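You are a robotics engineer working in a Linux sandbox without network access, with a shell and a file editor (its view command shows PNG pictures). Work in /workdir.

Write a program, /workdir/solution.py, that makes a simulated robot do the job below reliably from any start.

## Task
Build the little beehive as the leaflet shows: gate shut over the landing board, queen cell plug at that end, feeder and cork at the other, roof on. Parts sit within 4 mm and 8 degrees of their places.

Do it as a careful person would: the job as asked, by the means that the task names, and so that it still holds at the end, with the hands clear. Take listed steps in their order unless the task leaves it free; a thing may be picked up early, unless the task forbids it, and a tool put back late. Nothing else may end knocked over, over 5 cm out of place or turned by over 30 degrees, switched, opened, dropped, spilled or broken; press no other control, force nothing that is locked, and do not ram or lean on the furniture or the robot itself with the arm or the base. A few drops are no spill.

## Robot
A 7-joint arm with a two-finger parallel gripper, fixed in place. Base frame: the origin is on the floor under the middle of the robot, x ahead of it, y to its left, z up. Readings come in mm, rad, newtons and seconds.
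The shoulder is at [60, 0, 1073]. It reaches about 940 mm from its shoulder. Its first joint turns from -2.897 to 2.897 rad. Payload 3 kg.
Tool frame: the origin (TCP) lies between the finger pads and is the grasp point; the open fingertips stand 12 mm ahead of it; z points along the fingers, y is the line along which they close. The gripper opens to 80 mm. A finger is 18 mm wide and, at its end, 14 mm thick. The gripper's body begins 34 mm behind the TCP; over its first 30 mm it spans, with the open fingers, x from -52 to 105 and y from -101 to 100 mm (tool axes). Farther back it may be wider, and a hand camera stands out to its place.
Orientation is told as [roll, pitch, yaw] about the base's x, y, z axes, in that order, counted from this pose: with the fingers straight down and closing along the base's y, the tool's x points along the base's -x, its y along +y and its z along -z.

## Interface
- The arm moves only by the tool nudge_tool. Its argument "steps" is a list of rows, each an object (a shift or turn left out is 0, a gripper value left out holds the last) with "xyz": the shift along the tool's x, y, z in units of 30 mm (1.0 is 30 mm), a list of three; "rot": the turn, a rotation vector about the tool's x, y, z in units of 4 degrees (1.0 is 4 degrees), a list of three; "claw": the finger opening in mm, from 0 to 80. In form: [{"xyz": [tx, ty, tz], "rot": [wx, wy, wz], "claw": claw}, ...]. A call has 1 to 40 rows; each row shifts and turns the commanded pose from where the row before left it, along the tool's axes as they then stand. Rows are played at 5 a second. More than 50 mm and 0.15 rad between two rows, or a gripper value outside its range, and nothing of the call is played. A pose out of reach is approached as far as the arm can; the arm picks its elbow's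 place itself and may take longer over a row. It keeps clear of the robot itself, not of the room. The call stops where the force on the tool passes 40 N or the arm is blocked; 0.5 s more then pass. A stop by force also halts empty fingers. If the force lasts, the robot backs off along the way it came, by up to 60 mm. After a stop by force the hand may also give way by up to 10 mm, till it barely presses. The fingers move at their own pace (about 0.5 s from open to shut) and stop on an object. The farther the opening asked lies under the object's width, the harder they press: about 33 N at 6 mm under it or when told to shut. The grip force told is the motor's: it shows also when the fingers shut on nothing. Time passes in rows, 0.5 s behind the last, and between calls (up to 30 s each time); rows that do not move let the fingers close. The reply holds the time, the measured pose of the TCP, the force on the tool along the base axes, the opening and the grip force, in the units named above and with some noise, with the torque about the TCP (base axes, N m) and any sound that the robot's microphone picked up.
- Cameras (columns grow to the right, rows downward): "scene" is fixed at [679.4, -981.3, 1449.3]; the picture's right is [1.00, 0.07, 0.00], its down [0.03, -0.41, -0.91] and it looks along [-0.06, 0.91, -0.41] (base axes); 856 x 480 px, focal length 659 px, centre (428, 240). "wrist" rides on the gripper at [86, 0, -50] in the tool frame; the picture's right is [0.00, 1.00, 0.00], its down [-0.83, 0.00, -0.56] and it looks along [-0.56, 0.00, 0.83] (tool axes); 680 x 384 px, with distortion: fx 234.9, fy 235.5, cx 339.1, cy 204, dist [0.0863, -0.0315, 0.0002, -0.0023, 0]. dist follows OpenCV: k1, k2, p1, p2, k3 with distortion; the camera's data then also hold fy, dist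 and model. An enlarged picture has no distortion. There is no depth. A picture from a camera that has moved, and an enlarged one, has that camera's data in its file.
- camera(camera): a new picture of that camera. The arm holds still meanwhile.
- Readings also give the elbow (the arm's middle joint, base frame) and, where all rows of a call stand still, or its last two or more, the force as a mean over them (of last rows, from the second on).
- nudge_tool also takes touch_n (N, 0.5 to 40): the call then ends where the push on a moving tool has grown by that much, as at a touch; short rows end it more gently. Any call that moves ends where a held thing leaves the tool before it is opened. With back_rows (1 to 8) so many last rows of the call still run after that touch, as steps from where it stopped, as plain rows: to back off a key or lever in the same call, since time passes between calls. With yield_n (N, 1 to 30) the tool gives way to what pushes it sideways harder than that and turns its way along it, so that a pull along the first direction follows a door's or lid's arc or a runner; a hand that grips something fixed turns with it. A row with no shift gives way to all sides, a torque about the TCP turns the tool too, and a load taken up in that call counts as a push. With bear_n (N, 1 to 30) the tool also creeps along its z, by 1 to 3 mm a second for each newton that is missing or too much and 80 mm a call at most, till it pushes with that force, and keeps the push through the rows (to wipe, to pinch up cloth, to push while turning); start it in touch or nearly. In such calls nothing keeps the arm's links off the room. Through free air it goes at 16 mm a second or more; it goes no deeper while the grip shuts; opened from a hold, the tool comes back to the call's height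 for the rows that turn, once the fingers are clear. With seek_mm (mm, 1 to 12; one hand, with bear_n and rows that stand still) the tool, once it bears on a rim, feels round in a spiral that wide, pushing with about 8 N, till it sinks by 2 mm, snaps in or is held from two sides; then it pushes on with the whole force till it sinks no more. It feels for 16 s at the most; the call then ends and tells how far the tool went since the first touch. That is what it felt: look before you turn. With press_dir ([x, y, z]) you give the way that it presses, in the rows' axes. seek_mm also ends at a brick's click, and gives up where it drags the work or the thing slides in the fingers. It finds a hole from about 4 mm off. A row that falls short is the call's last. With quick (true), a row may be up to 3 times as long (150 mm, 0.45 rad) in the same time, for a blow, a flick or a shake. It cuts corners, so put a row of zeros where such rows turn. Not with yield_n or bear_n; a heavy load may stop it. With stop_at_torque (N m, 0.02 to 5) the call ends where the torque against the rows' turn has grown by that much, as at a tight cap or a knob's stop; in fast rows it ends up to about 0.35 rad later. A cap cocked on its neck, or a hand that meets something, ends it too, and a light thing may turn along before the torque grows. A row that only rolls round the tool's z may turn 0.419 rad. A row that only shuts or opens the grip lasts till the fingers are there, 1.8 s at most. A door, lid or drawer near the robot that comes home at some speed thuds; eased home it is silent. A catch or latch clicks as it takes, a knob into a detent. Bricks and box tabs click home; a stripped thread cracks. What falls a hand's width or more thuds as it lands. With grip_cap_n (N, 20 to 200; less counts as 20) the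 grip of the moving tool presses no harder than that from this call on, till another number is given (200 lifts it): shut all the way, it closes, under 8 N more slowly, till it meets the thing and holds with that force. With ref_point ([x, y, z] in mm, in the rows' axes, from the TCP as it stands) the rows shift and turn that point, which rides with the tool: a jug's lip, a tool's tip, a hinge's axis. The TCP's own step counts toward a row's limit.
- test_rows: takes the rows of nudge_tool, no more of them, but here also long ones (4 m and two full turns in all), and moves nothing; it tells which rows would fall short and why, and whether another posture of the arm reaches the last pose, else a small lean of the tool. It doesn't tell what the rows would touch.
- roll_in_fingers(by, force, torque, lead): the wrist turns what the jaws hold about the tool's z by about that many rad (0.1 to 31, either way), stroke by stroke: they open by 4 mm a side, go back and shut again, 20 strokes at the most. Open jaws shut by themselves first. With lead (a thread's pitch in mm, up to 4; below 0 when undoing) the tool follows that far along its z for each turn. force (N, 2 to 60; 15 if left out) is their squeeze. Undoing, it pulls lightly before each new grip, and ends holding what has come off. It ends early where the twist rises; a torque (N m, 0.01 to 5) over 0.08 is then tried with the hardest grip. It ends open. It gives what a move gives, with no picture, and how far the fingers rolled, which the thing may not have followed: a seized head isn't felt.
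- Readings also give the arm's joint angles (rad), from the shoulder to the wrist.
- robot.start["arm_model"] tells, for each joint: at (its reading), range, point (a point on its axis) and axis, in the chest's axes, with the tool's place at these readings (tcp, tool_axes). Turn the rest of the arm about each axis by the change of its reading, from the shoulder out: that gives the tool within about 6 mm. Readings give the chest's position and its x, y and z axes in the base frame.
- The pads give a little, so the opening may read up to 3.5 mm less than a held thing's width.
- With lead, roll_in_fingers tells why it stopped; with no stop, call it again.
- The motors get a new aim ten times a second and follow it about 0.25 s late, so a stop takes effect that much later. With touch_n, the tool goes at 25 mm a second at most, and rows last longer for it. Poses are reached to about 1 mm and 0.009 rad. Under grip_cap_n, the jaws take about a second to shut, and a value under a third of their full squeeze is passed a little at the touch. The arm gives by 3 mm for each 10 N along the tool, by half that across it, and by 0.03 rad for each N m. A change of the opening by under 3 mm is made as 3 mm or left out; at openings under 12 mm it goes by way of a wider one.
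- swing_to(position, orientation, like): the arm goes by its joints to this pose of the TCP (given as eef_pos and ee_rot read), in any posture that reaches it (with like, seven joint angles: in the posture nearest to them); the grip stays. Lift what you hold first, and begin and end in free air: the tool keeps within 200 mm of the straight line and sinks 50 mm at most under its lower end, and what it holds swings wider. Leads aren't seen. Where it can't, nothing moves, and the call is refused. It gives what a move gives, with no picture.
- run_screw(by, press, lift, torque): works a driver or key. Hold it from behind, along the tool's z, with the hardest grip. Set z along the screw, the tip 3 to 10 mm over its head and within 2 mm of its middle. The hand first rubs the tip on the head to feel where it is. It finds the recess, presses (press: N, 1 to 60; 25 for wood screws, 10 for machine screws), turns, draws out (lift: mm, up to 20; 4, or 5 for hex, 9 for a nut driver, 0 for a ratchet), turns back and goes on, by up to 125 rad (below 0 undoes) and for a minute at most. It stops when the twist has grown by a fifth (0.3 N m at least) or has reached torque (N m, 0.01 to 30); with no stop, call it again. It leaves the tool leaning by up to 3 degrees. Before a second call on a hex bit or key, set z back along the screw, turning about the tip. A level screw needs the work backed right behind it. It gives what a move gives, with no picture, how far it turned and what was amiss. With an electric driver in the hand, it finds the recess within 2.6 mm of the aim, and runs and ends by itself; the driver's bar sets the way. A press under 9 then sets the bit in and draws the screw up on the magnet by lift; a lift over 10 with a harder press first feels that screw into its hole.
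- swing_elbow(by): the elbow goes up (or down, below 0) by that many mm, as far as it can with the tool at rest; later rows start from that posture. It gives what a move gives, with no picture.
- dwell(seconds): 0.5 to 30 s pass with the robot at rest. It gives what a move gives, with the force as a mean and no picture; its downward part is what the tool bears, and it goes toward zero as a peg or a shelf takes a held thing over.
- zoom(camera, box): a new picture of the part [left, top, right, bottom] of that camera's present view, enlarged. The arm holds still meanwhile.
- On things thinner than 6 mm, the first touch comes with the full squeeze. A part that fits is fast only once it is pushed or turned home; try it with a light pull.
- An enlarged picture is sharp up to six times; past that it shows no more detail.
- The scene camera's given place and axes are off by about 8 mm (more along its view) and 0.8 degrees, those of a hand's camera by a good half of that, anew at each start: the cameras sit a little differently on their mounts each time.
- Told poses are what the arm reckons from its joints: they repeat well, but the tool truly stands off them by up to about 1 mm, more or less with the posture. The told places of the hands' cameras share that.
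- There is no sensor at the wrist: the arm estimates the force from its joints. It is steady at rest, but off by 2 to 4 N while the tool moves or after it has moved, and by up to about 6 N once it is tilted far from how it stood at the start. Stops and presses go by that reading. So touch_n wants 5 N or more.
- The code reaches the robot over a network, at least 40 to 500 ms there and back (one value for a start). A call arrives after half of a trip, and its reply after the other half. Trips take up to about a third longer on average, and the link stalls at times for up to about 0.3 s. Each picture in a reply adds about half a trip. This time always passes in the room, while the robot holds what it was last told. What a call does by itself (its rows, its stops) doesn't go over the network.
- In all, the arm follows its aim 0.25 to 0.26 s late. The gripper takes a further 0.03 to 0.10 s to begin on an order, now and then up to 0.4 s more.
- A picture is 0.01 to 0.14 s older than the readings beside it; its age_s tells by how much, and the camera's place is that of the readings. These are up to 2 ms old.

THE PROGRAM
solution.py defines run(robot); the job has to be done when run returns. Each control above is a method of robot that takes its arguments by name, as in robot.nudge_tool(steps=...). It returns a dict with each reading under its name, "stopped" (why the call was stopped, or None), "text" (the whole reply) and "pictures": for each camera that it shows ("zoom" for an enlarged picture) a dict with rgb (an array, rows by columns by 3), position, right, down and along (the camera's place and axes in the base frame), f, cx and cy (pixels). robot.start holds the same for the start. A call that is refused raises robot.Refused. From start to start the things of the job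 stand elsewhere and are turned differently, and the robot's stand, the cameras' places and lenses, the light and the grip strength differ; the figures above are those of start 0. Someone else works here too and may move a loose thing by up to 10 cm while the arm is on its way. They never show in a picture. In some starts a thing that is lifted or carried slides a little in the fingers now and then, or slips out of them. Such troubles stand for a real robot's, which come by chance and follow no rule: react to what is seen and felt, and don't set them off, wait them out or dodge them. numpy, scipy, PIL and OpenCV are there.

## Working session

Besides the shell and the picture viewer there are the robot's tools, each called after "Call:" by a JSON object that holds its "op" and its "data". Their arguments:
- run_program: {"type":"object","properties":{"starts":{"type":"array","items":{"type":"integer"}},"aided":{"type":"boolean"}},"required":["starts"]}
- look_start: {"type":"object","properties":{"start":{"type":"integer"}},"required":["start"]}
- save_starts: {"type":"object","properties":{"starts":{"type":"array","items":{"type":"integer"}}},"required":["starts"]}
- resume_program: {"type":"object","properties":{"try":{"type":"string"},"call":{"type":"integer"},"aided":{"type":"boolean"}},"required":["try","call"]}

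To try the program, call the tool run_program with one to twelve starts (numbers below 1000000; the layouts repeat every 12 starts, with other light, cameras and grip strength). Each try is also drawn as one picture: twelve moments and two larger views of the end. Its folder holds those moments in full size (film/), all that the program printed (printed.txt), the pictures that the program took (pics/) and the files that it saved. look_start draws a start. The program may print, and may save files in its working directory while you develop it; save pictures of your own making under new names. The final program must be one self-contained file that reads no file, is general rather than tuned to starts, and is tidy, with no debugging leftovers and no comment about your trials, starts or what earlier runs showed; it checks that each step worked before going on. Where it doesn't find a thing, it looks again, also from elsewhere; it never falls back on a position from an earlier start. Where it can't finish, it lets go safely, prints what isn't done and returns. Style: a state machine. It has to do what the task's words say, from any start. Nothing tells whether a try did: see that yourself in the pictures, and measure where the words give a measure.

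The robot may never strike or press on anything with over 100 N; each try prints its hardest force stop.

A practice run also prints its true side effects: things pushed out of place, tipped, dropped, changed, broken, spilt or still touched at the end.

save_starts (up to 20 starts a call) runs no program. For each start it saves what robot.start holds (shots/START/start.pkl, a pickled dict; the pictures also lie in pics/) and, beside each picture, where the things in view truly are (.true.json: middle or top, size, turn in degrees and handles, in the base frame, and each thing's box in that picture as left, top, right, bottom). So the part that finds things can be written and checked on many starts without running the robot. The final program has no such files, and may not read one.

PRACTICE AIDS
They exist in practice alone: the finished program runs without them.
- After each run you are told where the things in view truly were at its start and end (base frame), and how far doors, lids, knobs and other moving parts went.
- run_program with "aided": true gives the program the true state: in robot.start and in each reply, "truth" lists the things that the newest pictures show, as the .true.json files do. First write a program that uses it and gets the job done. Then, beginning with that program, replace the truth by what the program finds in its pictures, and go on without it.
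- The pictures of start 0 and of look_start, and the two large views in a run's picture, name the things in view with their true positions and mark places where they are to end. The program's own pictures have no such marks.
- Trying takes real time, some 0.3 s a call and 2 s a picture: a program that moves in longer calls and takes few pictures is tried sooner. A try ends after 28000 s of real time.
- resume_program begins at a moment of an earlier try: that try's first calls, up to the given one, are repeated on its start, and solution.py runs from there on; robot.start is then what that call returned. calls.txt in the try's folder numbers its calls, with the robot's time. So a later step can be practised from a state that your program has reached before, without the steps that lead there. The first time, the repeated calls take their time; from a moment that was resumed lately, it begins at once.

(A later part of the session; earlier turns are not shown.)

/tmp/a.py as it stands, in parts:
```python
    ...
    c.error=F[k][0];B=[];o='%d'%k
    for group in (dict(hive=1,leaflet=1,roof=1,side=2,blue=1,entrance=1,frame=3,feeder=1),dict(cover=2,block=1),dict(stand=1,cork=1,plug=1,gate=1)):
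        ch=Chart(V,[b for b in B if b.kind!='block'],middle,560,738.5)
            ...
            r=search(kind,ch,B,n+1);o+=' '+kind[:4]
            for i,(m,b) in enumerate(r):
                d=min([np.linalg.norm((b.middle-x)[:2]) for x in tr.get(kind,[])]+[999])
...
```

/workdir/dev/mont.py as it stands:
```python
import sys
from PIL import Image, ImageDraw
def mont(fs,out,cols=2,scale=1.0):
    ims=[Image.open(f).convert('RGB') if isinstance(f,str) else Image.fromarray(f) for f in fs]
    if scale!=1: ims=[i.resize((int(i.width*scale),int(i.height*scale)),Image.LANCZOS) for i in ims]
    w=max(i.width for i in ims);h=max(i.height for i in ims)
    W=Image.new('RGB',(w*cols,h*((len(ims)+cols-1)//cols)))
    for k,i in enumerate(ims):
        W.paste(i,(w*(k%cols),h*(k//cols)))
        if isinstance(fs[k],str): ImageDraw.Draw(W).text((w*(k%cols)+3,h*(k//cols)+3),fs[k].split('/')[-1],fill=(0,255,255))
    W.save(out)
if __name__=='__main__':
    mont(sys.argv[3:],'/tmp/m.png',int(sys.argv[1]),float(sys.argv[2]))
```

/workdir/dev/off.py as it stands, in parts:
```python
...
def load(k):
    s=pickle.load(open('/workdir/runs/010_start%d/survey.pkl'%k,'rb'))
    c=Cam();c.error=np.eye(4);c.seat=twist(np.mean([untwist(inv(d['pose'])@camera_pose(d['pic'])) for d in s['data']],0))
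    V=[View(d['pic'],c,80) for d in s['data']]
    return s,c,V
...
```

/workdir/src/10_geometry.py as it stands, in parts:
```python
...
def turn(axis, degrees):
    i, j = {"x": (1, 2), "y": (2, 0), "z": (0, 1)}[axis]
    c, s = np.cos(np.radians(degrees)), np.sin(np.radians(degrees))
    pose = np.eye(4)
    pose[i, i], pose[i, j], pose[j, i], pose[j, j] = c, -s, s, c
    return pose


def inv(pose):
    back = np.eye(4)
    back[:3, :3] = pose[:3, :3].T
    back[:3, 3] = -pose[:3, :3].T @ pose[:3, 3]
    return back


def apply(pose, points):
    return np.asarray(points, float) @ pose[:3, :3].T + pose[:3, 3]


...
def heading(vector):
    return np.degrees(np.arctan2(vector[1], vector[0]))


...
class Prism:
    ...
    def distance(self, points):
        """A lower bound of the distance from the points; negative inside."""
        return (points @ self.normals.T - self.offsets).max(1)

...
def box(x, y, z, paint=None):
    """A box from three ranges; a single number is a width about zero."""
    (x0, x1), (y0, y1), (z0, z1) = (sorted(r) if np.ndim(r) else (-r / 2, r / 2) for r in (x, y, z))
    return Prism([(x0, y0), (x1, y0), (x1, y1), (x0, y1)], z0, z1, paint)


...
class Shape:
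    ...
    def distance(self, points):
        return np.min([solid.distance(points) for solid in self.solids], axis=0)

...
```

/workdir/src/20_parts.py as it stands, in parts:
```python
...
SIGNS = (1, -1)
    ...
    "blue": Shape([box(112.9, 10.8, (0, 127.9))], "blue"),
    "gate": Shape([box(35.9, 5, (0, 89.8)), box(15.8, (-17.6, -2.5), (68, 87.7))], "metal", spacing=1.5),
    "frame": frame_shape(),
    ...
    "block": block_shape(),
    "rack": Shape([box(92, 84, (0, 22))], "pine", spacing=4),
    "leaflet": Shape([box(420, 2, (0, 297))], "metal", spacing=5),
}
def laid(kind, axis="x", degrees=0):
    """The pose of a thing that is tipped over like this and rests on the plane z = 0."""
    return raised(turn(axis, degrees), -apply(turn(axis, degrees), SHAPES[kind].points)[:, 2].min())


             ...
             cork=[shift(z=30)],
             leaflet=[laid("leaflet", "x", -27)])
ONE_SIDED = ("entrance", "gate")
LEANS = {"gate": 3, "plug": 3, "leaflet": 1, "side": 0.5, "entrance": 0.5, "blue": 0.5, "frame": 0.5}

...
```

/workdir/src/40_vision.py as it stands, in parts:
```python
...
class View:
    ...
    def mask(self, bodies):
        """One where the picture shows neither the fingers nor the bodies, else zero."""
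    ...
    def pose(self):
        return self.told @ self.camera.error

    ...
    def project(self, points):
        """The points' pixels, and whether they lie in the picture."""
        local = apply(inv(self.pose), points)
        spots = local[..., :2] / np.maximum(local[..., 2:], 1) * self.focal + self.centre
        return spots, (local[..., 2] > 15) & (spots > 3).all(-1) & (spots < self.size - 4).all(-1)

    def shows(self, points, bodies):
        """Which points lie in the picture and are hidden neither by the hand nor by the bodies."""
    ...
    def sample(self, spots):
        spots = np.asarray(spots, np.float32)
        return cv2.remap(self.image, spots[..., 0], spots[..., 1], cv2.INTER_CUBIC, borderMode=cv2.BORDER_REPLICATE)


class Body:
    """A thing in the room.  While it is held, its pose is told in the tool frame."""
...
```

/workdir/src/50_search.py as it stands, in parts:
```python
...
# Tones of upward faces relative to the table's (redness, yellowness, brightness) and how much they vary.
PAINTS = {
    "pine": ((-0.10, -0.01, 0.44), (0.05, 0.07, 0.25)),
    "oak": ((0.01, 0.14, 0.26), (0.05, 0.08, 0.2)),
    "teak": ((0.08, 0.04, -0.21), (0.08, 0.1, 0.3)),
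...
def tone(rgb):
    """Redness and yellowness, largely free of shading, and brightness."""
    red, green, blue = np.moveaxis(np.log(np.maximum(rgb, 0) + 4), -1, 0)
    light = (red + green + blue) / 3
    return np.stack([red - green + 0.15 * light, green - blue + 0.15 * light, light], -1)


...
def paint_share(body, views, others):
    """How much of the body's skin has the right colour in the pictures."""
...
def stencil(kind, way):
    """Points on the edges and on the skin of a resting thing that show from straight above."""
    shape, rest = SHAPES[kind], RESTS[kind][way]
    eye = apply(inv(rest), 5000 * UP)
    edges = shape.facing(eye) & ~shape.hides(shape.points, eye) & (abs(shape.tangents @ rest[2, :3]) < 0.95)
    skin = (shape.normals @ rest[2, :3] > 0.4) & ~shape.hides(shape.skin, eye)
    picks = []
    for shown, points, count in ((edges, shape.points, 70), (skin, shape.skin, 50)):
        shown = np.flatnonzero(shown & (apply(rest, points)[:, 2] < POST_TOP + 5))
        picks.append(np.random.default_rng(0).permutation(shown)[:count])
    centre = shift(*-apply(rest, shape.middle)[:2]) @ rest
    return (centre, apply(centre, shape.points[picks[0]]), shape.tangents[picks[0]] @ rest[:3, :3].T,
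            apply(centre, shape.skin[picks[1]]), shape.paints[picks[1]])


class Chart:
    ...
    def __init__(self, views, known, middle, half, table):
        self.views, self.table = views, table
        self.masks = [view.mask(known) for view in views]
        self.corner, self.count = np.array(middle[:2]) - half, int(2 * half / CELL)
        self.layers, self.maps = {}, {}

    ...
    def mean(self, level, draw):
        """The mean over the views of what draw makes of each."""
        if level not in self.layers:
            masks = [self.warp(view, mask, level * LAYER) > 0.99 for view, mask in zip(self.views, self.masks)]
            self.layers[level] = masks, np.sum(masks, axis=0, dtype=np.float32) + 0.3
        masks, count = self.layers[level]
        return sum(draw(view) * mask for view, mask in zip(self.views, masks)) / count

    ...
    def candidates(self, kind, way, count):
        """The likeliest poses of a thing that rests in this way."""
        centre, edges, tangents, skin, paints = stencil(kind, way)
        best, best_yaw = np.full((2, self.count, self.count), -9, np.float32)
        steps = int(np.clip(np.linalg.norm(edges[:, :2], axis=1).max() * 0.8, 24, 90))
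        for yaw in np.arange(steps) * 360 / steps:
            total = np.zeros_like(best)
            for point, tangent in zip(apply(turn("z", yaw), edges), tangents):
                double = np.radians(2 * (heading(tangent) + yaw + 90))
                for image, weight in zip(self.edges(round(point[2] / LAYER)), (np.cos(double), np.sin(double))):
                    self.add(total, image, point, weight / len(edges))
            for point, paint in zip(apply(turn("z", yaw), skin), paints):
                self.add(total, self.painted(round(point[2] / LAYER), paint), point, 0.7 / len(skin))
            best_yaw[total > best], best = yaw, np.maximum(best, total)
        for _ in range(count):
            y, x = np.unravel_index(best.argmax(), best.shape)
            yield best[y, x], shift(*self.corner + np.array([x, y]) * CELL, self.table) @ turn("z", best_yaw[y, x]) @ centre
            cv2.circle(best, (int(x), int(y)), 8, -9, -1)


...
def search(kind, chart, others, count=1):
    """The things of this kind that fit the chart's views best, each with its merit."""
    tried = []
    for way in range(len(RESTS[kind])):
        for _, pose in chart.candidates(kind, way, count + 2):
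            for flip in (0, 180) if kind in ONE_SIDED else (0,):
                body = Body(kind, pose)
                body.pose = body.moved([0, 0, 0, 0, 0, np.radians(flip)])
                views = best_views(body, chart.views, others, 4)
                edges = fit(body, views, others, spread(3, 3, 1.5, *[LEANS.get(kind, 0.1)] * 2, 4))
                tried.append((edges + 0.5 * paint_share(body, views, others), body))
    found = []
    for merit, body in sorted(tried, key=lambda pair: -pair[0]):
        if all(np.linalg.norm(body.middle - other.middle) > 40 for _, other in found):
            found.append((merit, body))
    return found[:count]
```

View /tmp/m.png

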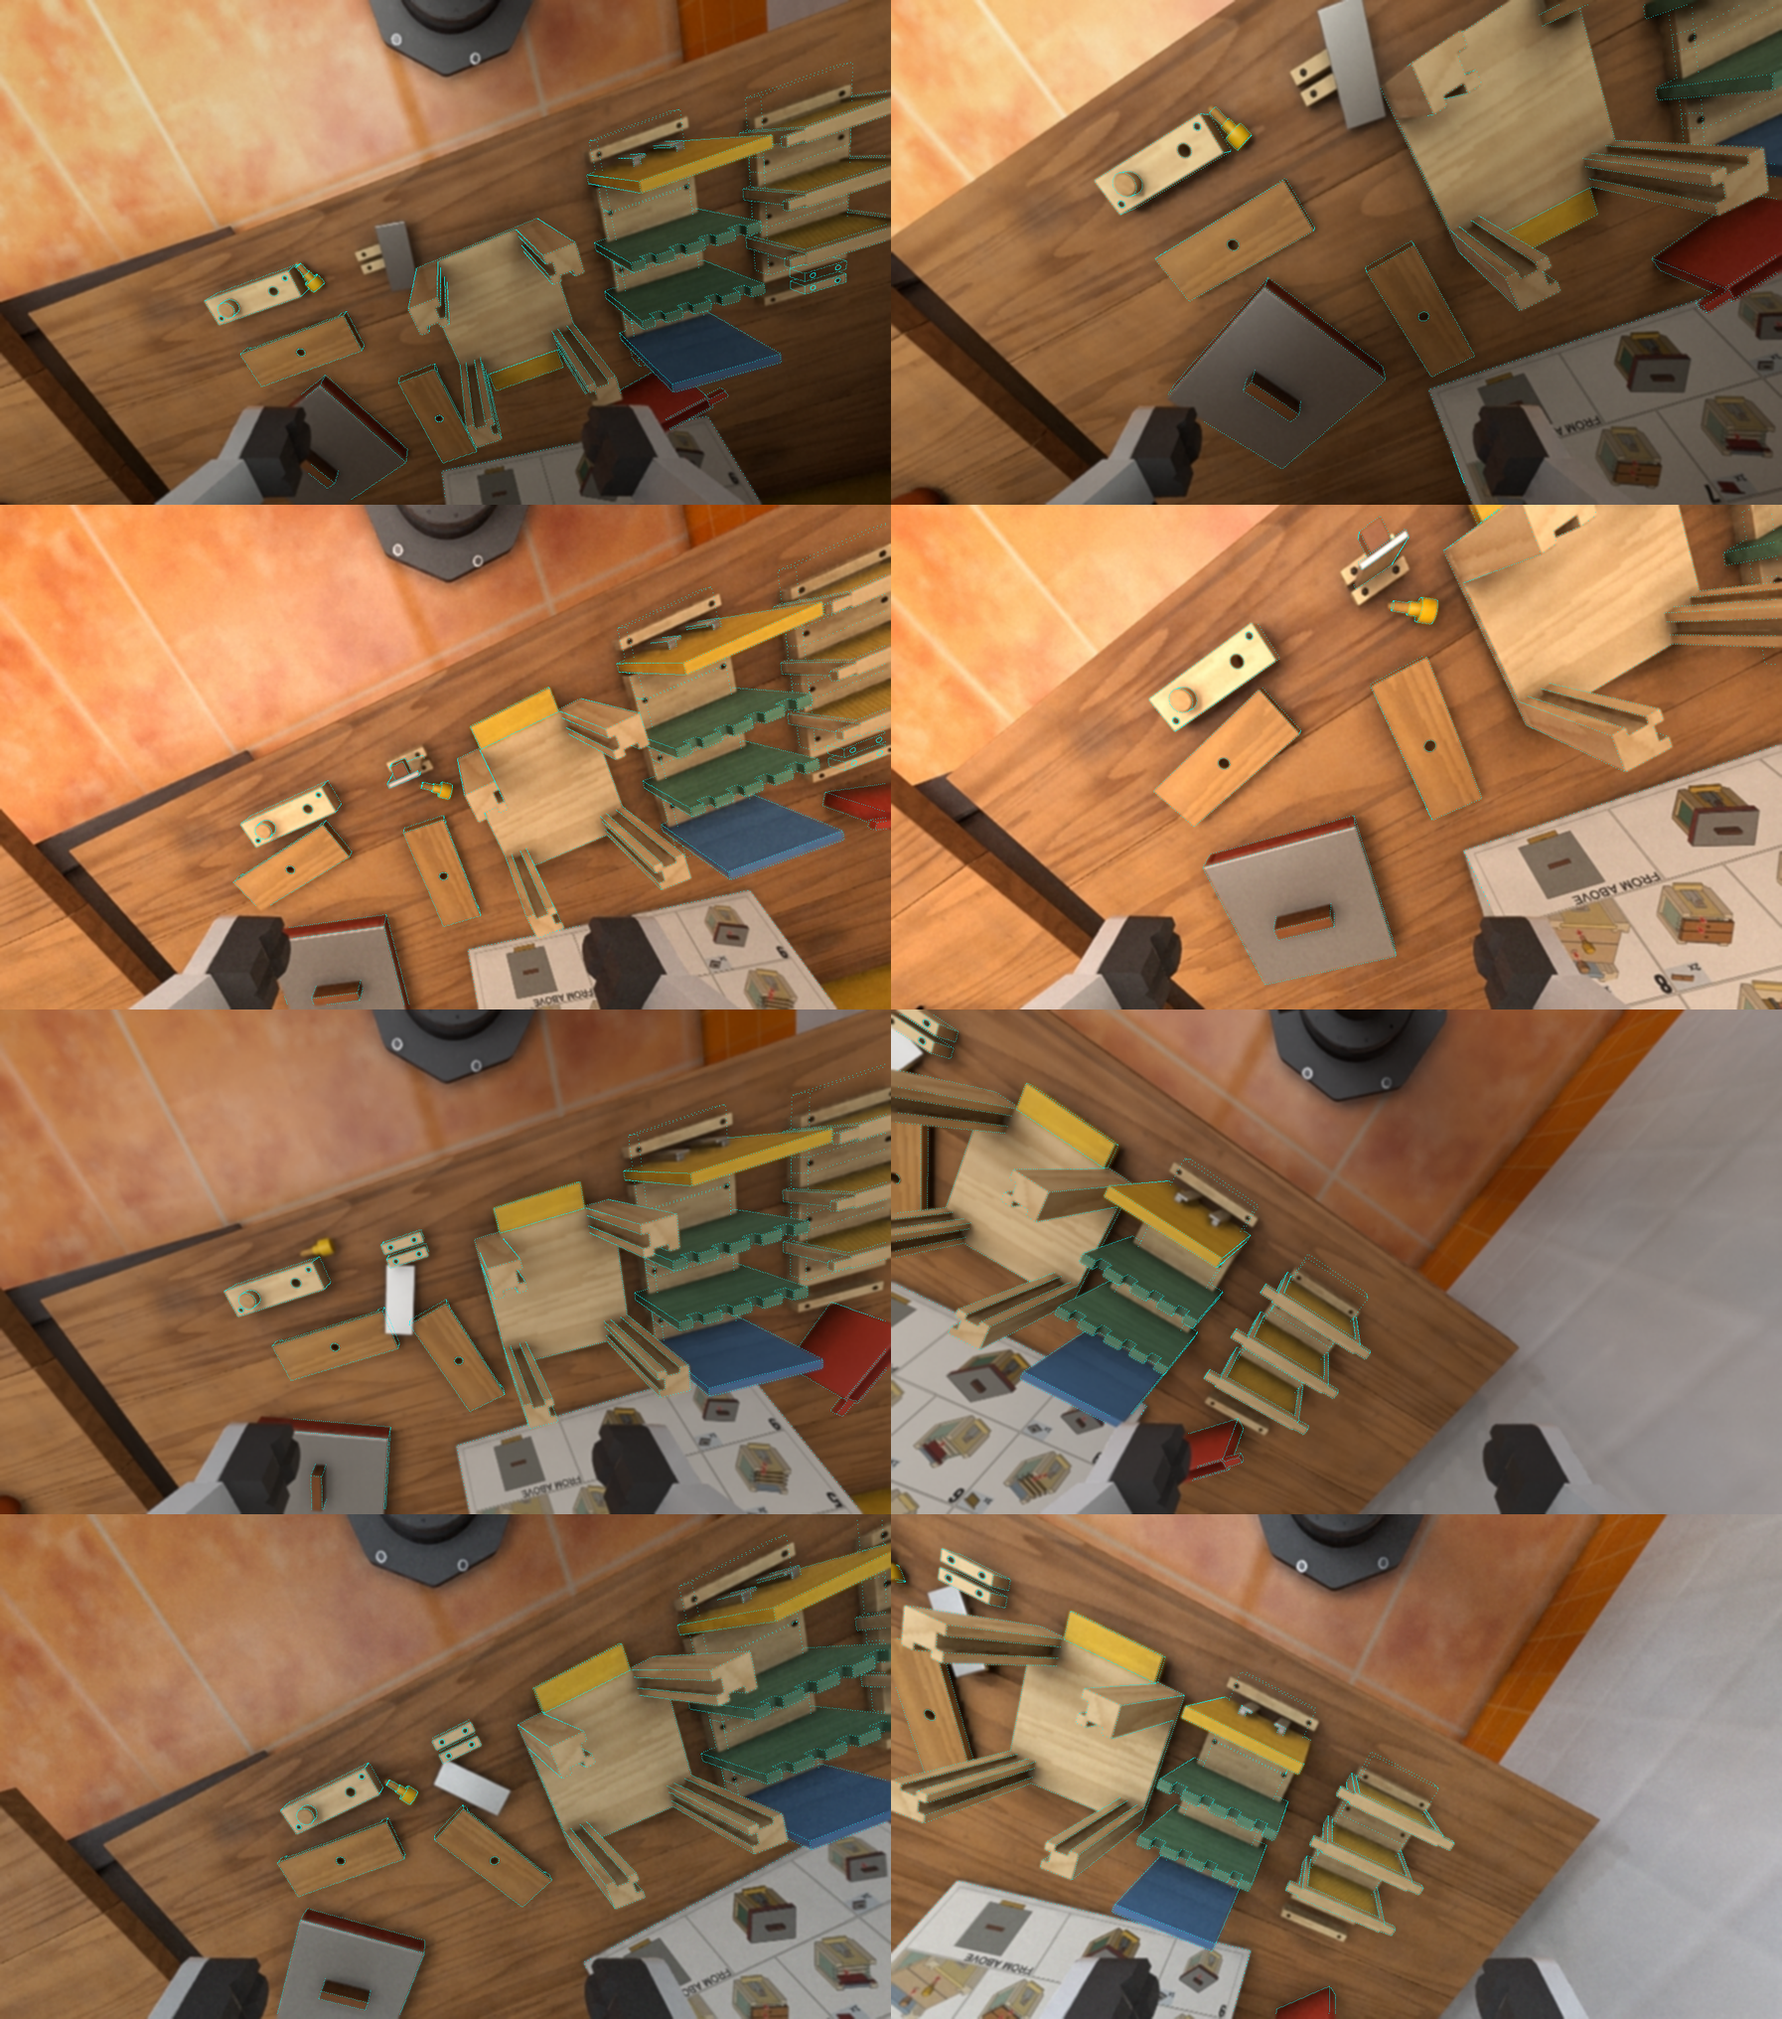

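```bash
cd /workdir && python3 - <<'E'
s=open('/workdir/src/50_search.py').read()
s=s.replace('''PAINTS = {
''','''PAINTS = {
    "table": ((0.0, 0.0, -0.1), (0.08, 0.12, 0.35)),
''')
s=s.replace('''    return (centre, apply(centre, shape.points[picks[0]]), shape.tangents[picks[0]] @ rest[:3, :3].T,
            apply(centre, shape.skin[picks[1]]), shape.paints[picks[1]])
''','''    low, high = apply(centre, shape.points).min(0)[:2] - 9, apply(centre, shape.points).max(0)[:2] + 9
    ring = [(*low + (high - low) * np.array(share) / 4, 0) for share in itertools.product(range(5), repeat=2)
            if {0, 4} & set(share)]
    return (centre, apply(centre, shape.points[picks[0]]), shape.tangents[picks[0]] @ rest[:3, :3].T,
            np.vstack([apply(centre, shape.skin[picks[1]]), ring]), [*shape.paints[picks[1]], *["table"] * len(ring)])
''')
s=s.replace('"""Points on the edges and on the skin of a resting thing that show from straight above."""','"""What shows of a resting thing from straight above: its edges, its skin and the table round it."""')
s=s.replace("(skin, shape.skin, 50)","(skin, shape.skin, 32)").replace("(edges, shape.points, 70)","(edges, shape.points, 56)")
s=s.replace("0.7 / len(skin)","1.2 / len(skin)").replace("dtype=np.float32) + 0.3","dtype=np.float32) + 0.7")
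s=s.replace("self.masks = [view.mask(known) for view in views]","self.masks = [cv2.erode(view.mask(known), np.ones((5, 5))) for view in views]")
s=s.replace('''                tried.append((edges + 0.5 * paint_share(body, views, others), body))
''','''                shown = max([view.shows(apply(body.pose, body.shape.points), others).mean() for view in views] + [0])
                tried.append(((edges + 0.5 * paint_share(body, views, others)) * min(1, shown / 0.5), body))
''')
s=s.replace('''            for flip in (0, 180) if kind in ONE_SIDED else (0,):''','''            for flip in (0, 180) if kind == "gate" else (0,):''')
s+='''

def face_rails(wall, views, others):
    """Turns the entrance wall's model round if the rails show on its plain face."""
    spots = np.array([(x, -15, z) for x in (-22, -17, 17, 22) for z in (35, 42, 49)])
    yellow = []
    for side in SIGNS:
        points, found = apply(wall.pose, spots * (1, side, 1)), [0.35]
        plain = Body("blue", wall.pose)
        for view in views:
            seen = view.shows(points, [plain, *(body for body in others if body is not wall)])
            if seen.any():
                tones = tone(view.sample(view.project(points[seen])[0][None])[0]) - view.camera.table_tone
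                found += list(tones[:, 1])
        yellow.append(np.mean(found))
    if yellow[0] > yellow[1]:
        wall.pose = wall.pose @ turn("z", 180)
    return yellow
'''
open('/workdir/src/50_search.py','w').write(s)
p=open('/workdir/src/20_parts.py').read()
p=p.replace('ONE_SIDED = ("entrance", "gate")\n','').replace('laid("leaflet", "x", -27)','laid("leaflet", "x", -30)').replace('box(420, 2, (0, 297))','box(420, 2, (0, 306))')
p=p.replace('box(15.8, (-17.6, -2.5), (68, 87.7))], "metal", spacing=1.5)','box(15.8, (-17.6, -2.5), (68, 87.7), "teak")], "metal", spacing=1.5)')
p=p.replace('box(92, 84, (0, 22))','box(84, 80, (0, 22))')
open('/workdir/src/20_parts.py','w').write(p)
a=open('/tmp/a.py').read()
a=a.replace("dict(cover=2,block=1),dict(stand=1,cork=1,plug=1,gate=1))","dict(cover=2,block=1,gate=1),dict(stand=1,cork=1,plug=1))")
a=a.replace("            for i,(m,b) in enumerate(r):","            if kind=='entrance': o+=str(np.round(face_rails(r[0][1],V,B),2))\n            for i,(m,b) in enumerate(r):")
open('/tmp/a.py','w').write(a)
E
export OMP_NUM_THREADS=1 OPENBLAS_NUM_THREADS=1; (python3 /tmp/a.py 12 13 14 15 16 17 > /tmp/o1 &  python3 /tmp/a.py 18 19 20 21 22 23 > /tmp/o2; wait); cat /tmp/o1 /tmp/o2
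```

```text
12 hive 0.98 leaf 0.95(19)/0.69 roof 1.13 side 1.15 1.06 blue 1.09/0.49 entr[-0.17  0.12] 0.92 fram 0.94 0.90 0.86 feed 0.93/0.50 cove 0.97 0.92 bloc 0.80/0.38 gate 1.10/0.77 stan 0.47/0.39 cork 0.92/0.27 plug 0.72(2)/0.32 41
13 hive 1.09 leaf 1.14(19) roof 1.14 side 1.05 1.04/0.76 blue 1.07 entr[-0.21  0.2 ] 1.01/0.46 fram 1.00 0.99 0.90 feed 0.91/0.53 cove 1.11 0.99 bloc 1.04 gate 1.13/0.67 stan 0.91/0.53 cork 1.04/0.19 plug 0.76/0.08 40
14 hive 0.93 leaf 1.25(19)/0.91 roof 1.21 side 1.11 1.06 blue 1.06/0.51 entr[-0.17  0.07] 1.05 fram 0.87 0.86 0.82 feed 0.93/0.57 cove 0.93 0.86 bloc 0.90 gate 1.02/0.77 stan 0.88/0.42 cork 0.82/0.35 plug 0.65/0.35 39
15 hive 1.00 leaf 1.03(20)/0.53 roof 1.24 side 1.07 1.05 blue 1.10/0.54 entr[-0.16  0.27] 1.04 fram 0.95 0.94 0.91 feed 0.94/0.56 cove 0.91 0.87 bloc 0.89/0.29 gate 1.00/0.79 stan 0.94/0.44 cork 0.93/0.34 plug 0.73/0.40 40
16 hive 1.10 leaf 1.29(21)/0.77 roof 1.26 side 1.12 1.11 blue 1.07/0.56 entr[-0.18  0.01] 1.14 fram 1.03 1.01 1.00 feed 0.97/0.58 cove 1.12 1.10 bloc 1.03 gate 0.75/0.70 stan 0.56 cork 1.07(2)/0.25 plug 0.80/0.34 39
17 hive 0.92 leaf 1.17(19)/0.42 roof 1.20 side 1.06 1.04 blue 1.13 entr[-0.16  0.05] 1.03 fram 0.87 0.85 0.84 feed 0.94/0.53 cove 0.85 0.85 bloc 0.86/0.38 gate 0.94/0.78 stan 0.81/0.45 cork 0.86/0.34 plug 0.32(17)/0.31 37
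18 hive 1.07 leaf 0.95(14)/0.86 roof 1.28/0.65 side 1.08 0.98 blue 1.13/0.49 entr[-0.17 -0.03] 1.12 fram 0.98 0.95 0.95 feed 0.94(2)/0.47 cove 1.08 1.07 bloc 0.95/0.43 gate 1.16/0.63 stan 0.92/0.44 cork 0.96/0.40 plug 0.80/0.38 41
19 hive 0.98 leaf 0.97(19)/0.32 roof 1.19 side 1.13 1.02 blue 1.01/0.46 entr[ 0.21 -0.13] 1.07/0.49 fram 0.95 0.90 0.89 feed 0.97/0.61 cove 0.94 0.94 bloc 0.96 gate 1.11/0.86 stan 0.96/0.39 cork 0.93/0.34 plug 0.78/0.34 42
20 hive 1.11 leaf 1.12(21)/0.47 roof 1.23(2) side 1.11 1.06 blue 1.12/0.54 entr[-0.18  0.75] 0.99 fram 1.05 1.00 0.99 feed 0.99/0.47 cove 1.13 1.09(2) bloc 1.06 gate 1.16(2)/0.74 stan 1.04/0.53 cork 1.09/0.35 plug 0.77 39
21 hive 1.16 leaf 1.19(20)/0.75 roof 1.29 side 1.13 1.10 blue 1.12 entr[-0.18  0.09] 1.12/0.53 fram 1.02 1.01 0.99 feed 1.06/0.53 cove 1.15 1.11 bloc 1.16 gate 1.07/0.75 stan 0.98/0.58 cork 1.08/0.41 plug 0.86/0.35 41
22 hive 0.98 leaf 1.16(18)/0.69 roof 1.22/0.64 side 1.06 1.06 blue 1.08/0.56 entr[ 0.  -0.1] 1.02 fram 0.93 0.91 0.89 feed 0.96/0.59 cove 0.97 0.96 bloc 0.88/0.41 gate 1.18/0.80 stan 0.91/0.44 cork 0.89/0.26 plug 0.44(15)/0.34 39
23 hive 1.03 leaf 1.23(20)/0.78 roof 1.21 side 0.96 0.96 blue 1.09 entr[-0.16 -0.01] 1.03/0.58 fram 0.93 0.90 0.88 feed 0.93/0.44 cove 1.02 0.93 bloc 0.87/0.40 gate 1.09/0.75 stan 0.82/0.39 cork 0.90/0.28 plug 0.77(2)/0.34 37
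```

```bash
cd /workdir && cat > /tmp/b.py <<'E'
exec(open('/workdir/dev/off.py').read())
F=pickle.load(open('dev/fits.pkl','rb'))
for k in range(12,24):
    B=[Body(*b) for b in pickle.load(open('/tmp/found%d.pkl'%k,'rb'))];o='%d'%k
    for b in B:
        if b.kind in('hive','roof','feeder','gate','plug','stand','block','blue','cover'):
            d=b.middle-[60,0,0];ax=b.pose[:3,2] if b.kind in('gate','plug') else b.pose[:3,0]
            a=(heading(ax)-heading(d)+180)%360-180
            if b.kind not in('gate','plug','hive'): a=(a+90)%180-90
            o+=' %s %d/%d'%(b.kind[:4],np.hypot(*d[:2]),a)
    L=[b for b in B if b.kind=='leaflet'][0]
    for kd in('feeder','roof','hive'):
        b=[b for b in B if b.kind==kd][0];o+=' |%d'%L.shape.distance(apply(inv(L.pose)@b.pose,b.shape.cloud)).min()
    print(o)
E
python3 /tmp/b.py; cat runs/010_start12/calls.txt | head -8; python3 - <<'E'
import pickle
s=pickle.load(open('/workdir/runs/010_start12/survey.pkl','rb'))['start']
print(s.keys()); print(s['arm_model'])
E
```

```text
12 hive 599/104 roof 850/52 blue 687/82 feed 774/-76 cove 763/23 cove 680/-51 bloc 614/-47 gate 514/-164 stan 714/71 plug 568/52 |40 |44 |126
13 hive 698/87 roof 888/39 blue 706/74 feed 851/-22 cove 663/-35 cove 631/-18 bloc 552/-54 gate 472/-27 stan 480/-72 plug 510/123 |125 |41 |38
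14 hive 581/82 roof 812/24 blue 706/75 feed 893/-75 cove 628/-51 cove 631/10 bloc 552/-55 gate 407/-64 stan 480/-72 plug 471/-8 |56 |123 |52
15 hive 615/-72 roof 875/-65 blue 683/87 feed 824/60 cove 765/27 cove 758/-54 bloc 651/-44 gate 629/-46 stan 545/-56 plug 499/-31 |48 |37 |114
16 hive 555/-76 roof 877/-70 blue 686/83 feed 795/53 cove 677/19 cove 697/-39 bloc 614/-47 gate 510/-151 stan 713/70 plug 550/75 |95 |104 |112
17 hive 548/-87 roof 873/6 blue 695/79 feed 802/-56 cove 646/-58 cove 649/29 bloc 582/-50 gate 566/3 stan 497/-66 plug 504/36 |54 |84 |96
18 hive 608/-77 roof 829/27 blue 745/79 feed 844/-63 cove 711/-53 cove 683/22 bloc 623/-53 gate 456/146 stan 545/-68 plug 568/160 |219 |36 |152
19 hive 596/-90 roof 864/-34 blue 684/87 feed 793/8 cove 678/30 cove 696/-62 bloc 651/-44 gate 418/128 stan 546/-57 plug 508/140 |146 |54 |75
20 hive 713/-166 roof 875/-62 blue 682/87 feed 753/63 cove 713/-49 cove 663/33 bloc 649/-44 gate 505/-155 stan 544/-56 plug 552/86 |136 |63 |61
21 hive 526/-85 roof 856/80 blue 679/78 feed 899/-58 cove 650/-56 cove 640/42 bloc 564/-50 gate 537/61 stan 478/-66 plug 541/60 |63 |173 |147
22 hive 637/-73 roof 881/35 blue 733/87 feed 861/-18 cove 746/28 cove 743/-51 bloc 686/-47 gate 486/3 stan 588/-59 plug 608/8 |127 |28 |135
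23 hive 603/84 roof 895/68 blue 755/76 feed 841/70 cove 686/-59 cove 741/17 bloc 594/-57 gate 593/178 stan 528/-73 plug 550/-141 |67 |113 |135
1 0.8 s nudge_tool
2 4.5 s nudge_tool
3 4.6 s zoom
4 6.6 s nudge_tool
5 6.7 s zoom
6 8.7 s nudge_tool
7 8.8 s zoom
8 10.8 s nudge_tool
dict_keys(['stopped', 'text', 'time', 'eef_pos', 'ee_rot', 'ft_force', 'moment', 'finger_gap', 'grasp_force', 'joint angles', 'elbow', 'chest position', 'chest axes', 'truth', 'pictures', 'arm_model'])
{'at': [1.32383, -0.45204, 0.0274, 2.38796, 0.01274, 1.2062, 1.34268], 'range': [[-2.86234, 2.86234], [-1.72788, 1.72788], [-2.86234, 2.86234], [0.10472, 3.03687], [-2.86234, 2.86234], [-0.57596, 3.12414], [-3.64774, 2.07694]], 'point': [[60.0, 0.0, 0.0], [60.0, 0.0, 0.0], [26.3, -133.8, 284.3], [42.2, -61.3, 320.3], [128.5, 317.1, 260.2], [128.5, 317.1, 260.2], [148.3, 402.8, 153.1]], 'axis': [[0.0, 0.0, 1.0], [-0.9697, 0.2445, 0.0], [-0.1068, -0.4235, 0.8996], [-0.9753, 0.2204, -0.012], [0.2101, 0.9101, -0.3572], [-0.9744, 0.2249, -0.0001], [-0.0001, -0.0006, -1.0]], 'slides': [False, False, False, False, False, False, False], 'tcp': [148.3, 402.7, 53.1], 'tool_axes': [[-1.0, -0.0013, 0.0001], [-0.0013, 1.0, -0.0006], [-0.0001, -0.0006, -1.0]]}
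```

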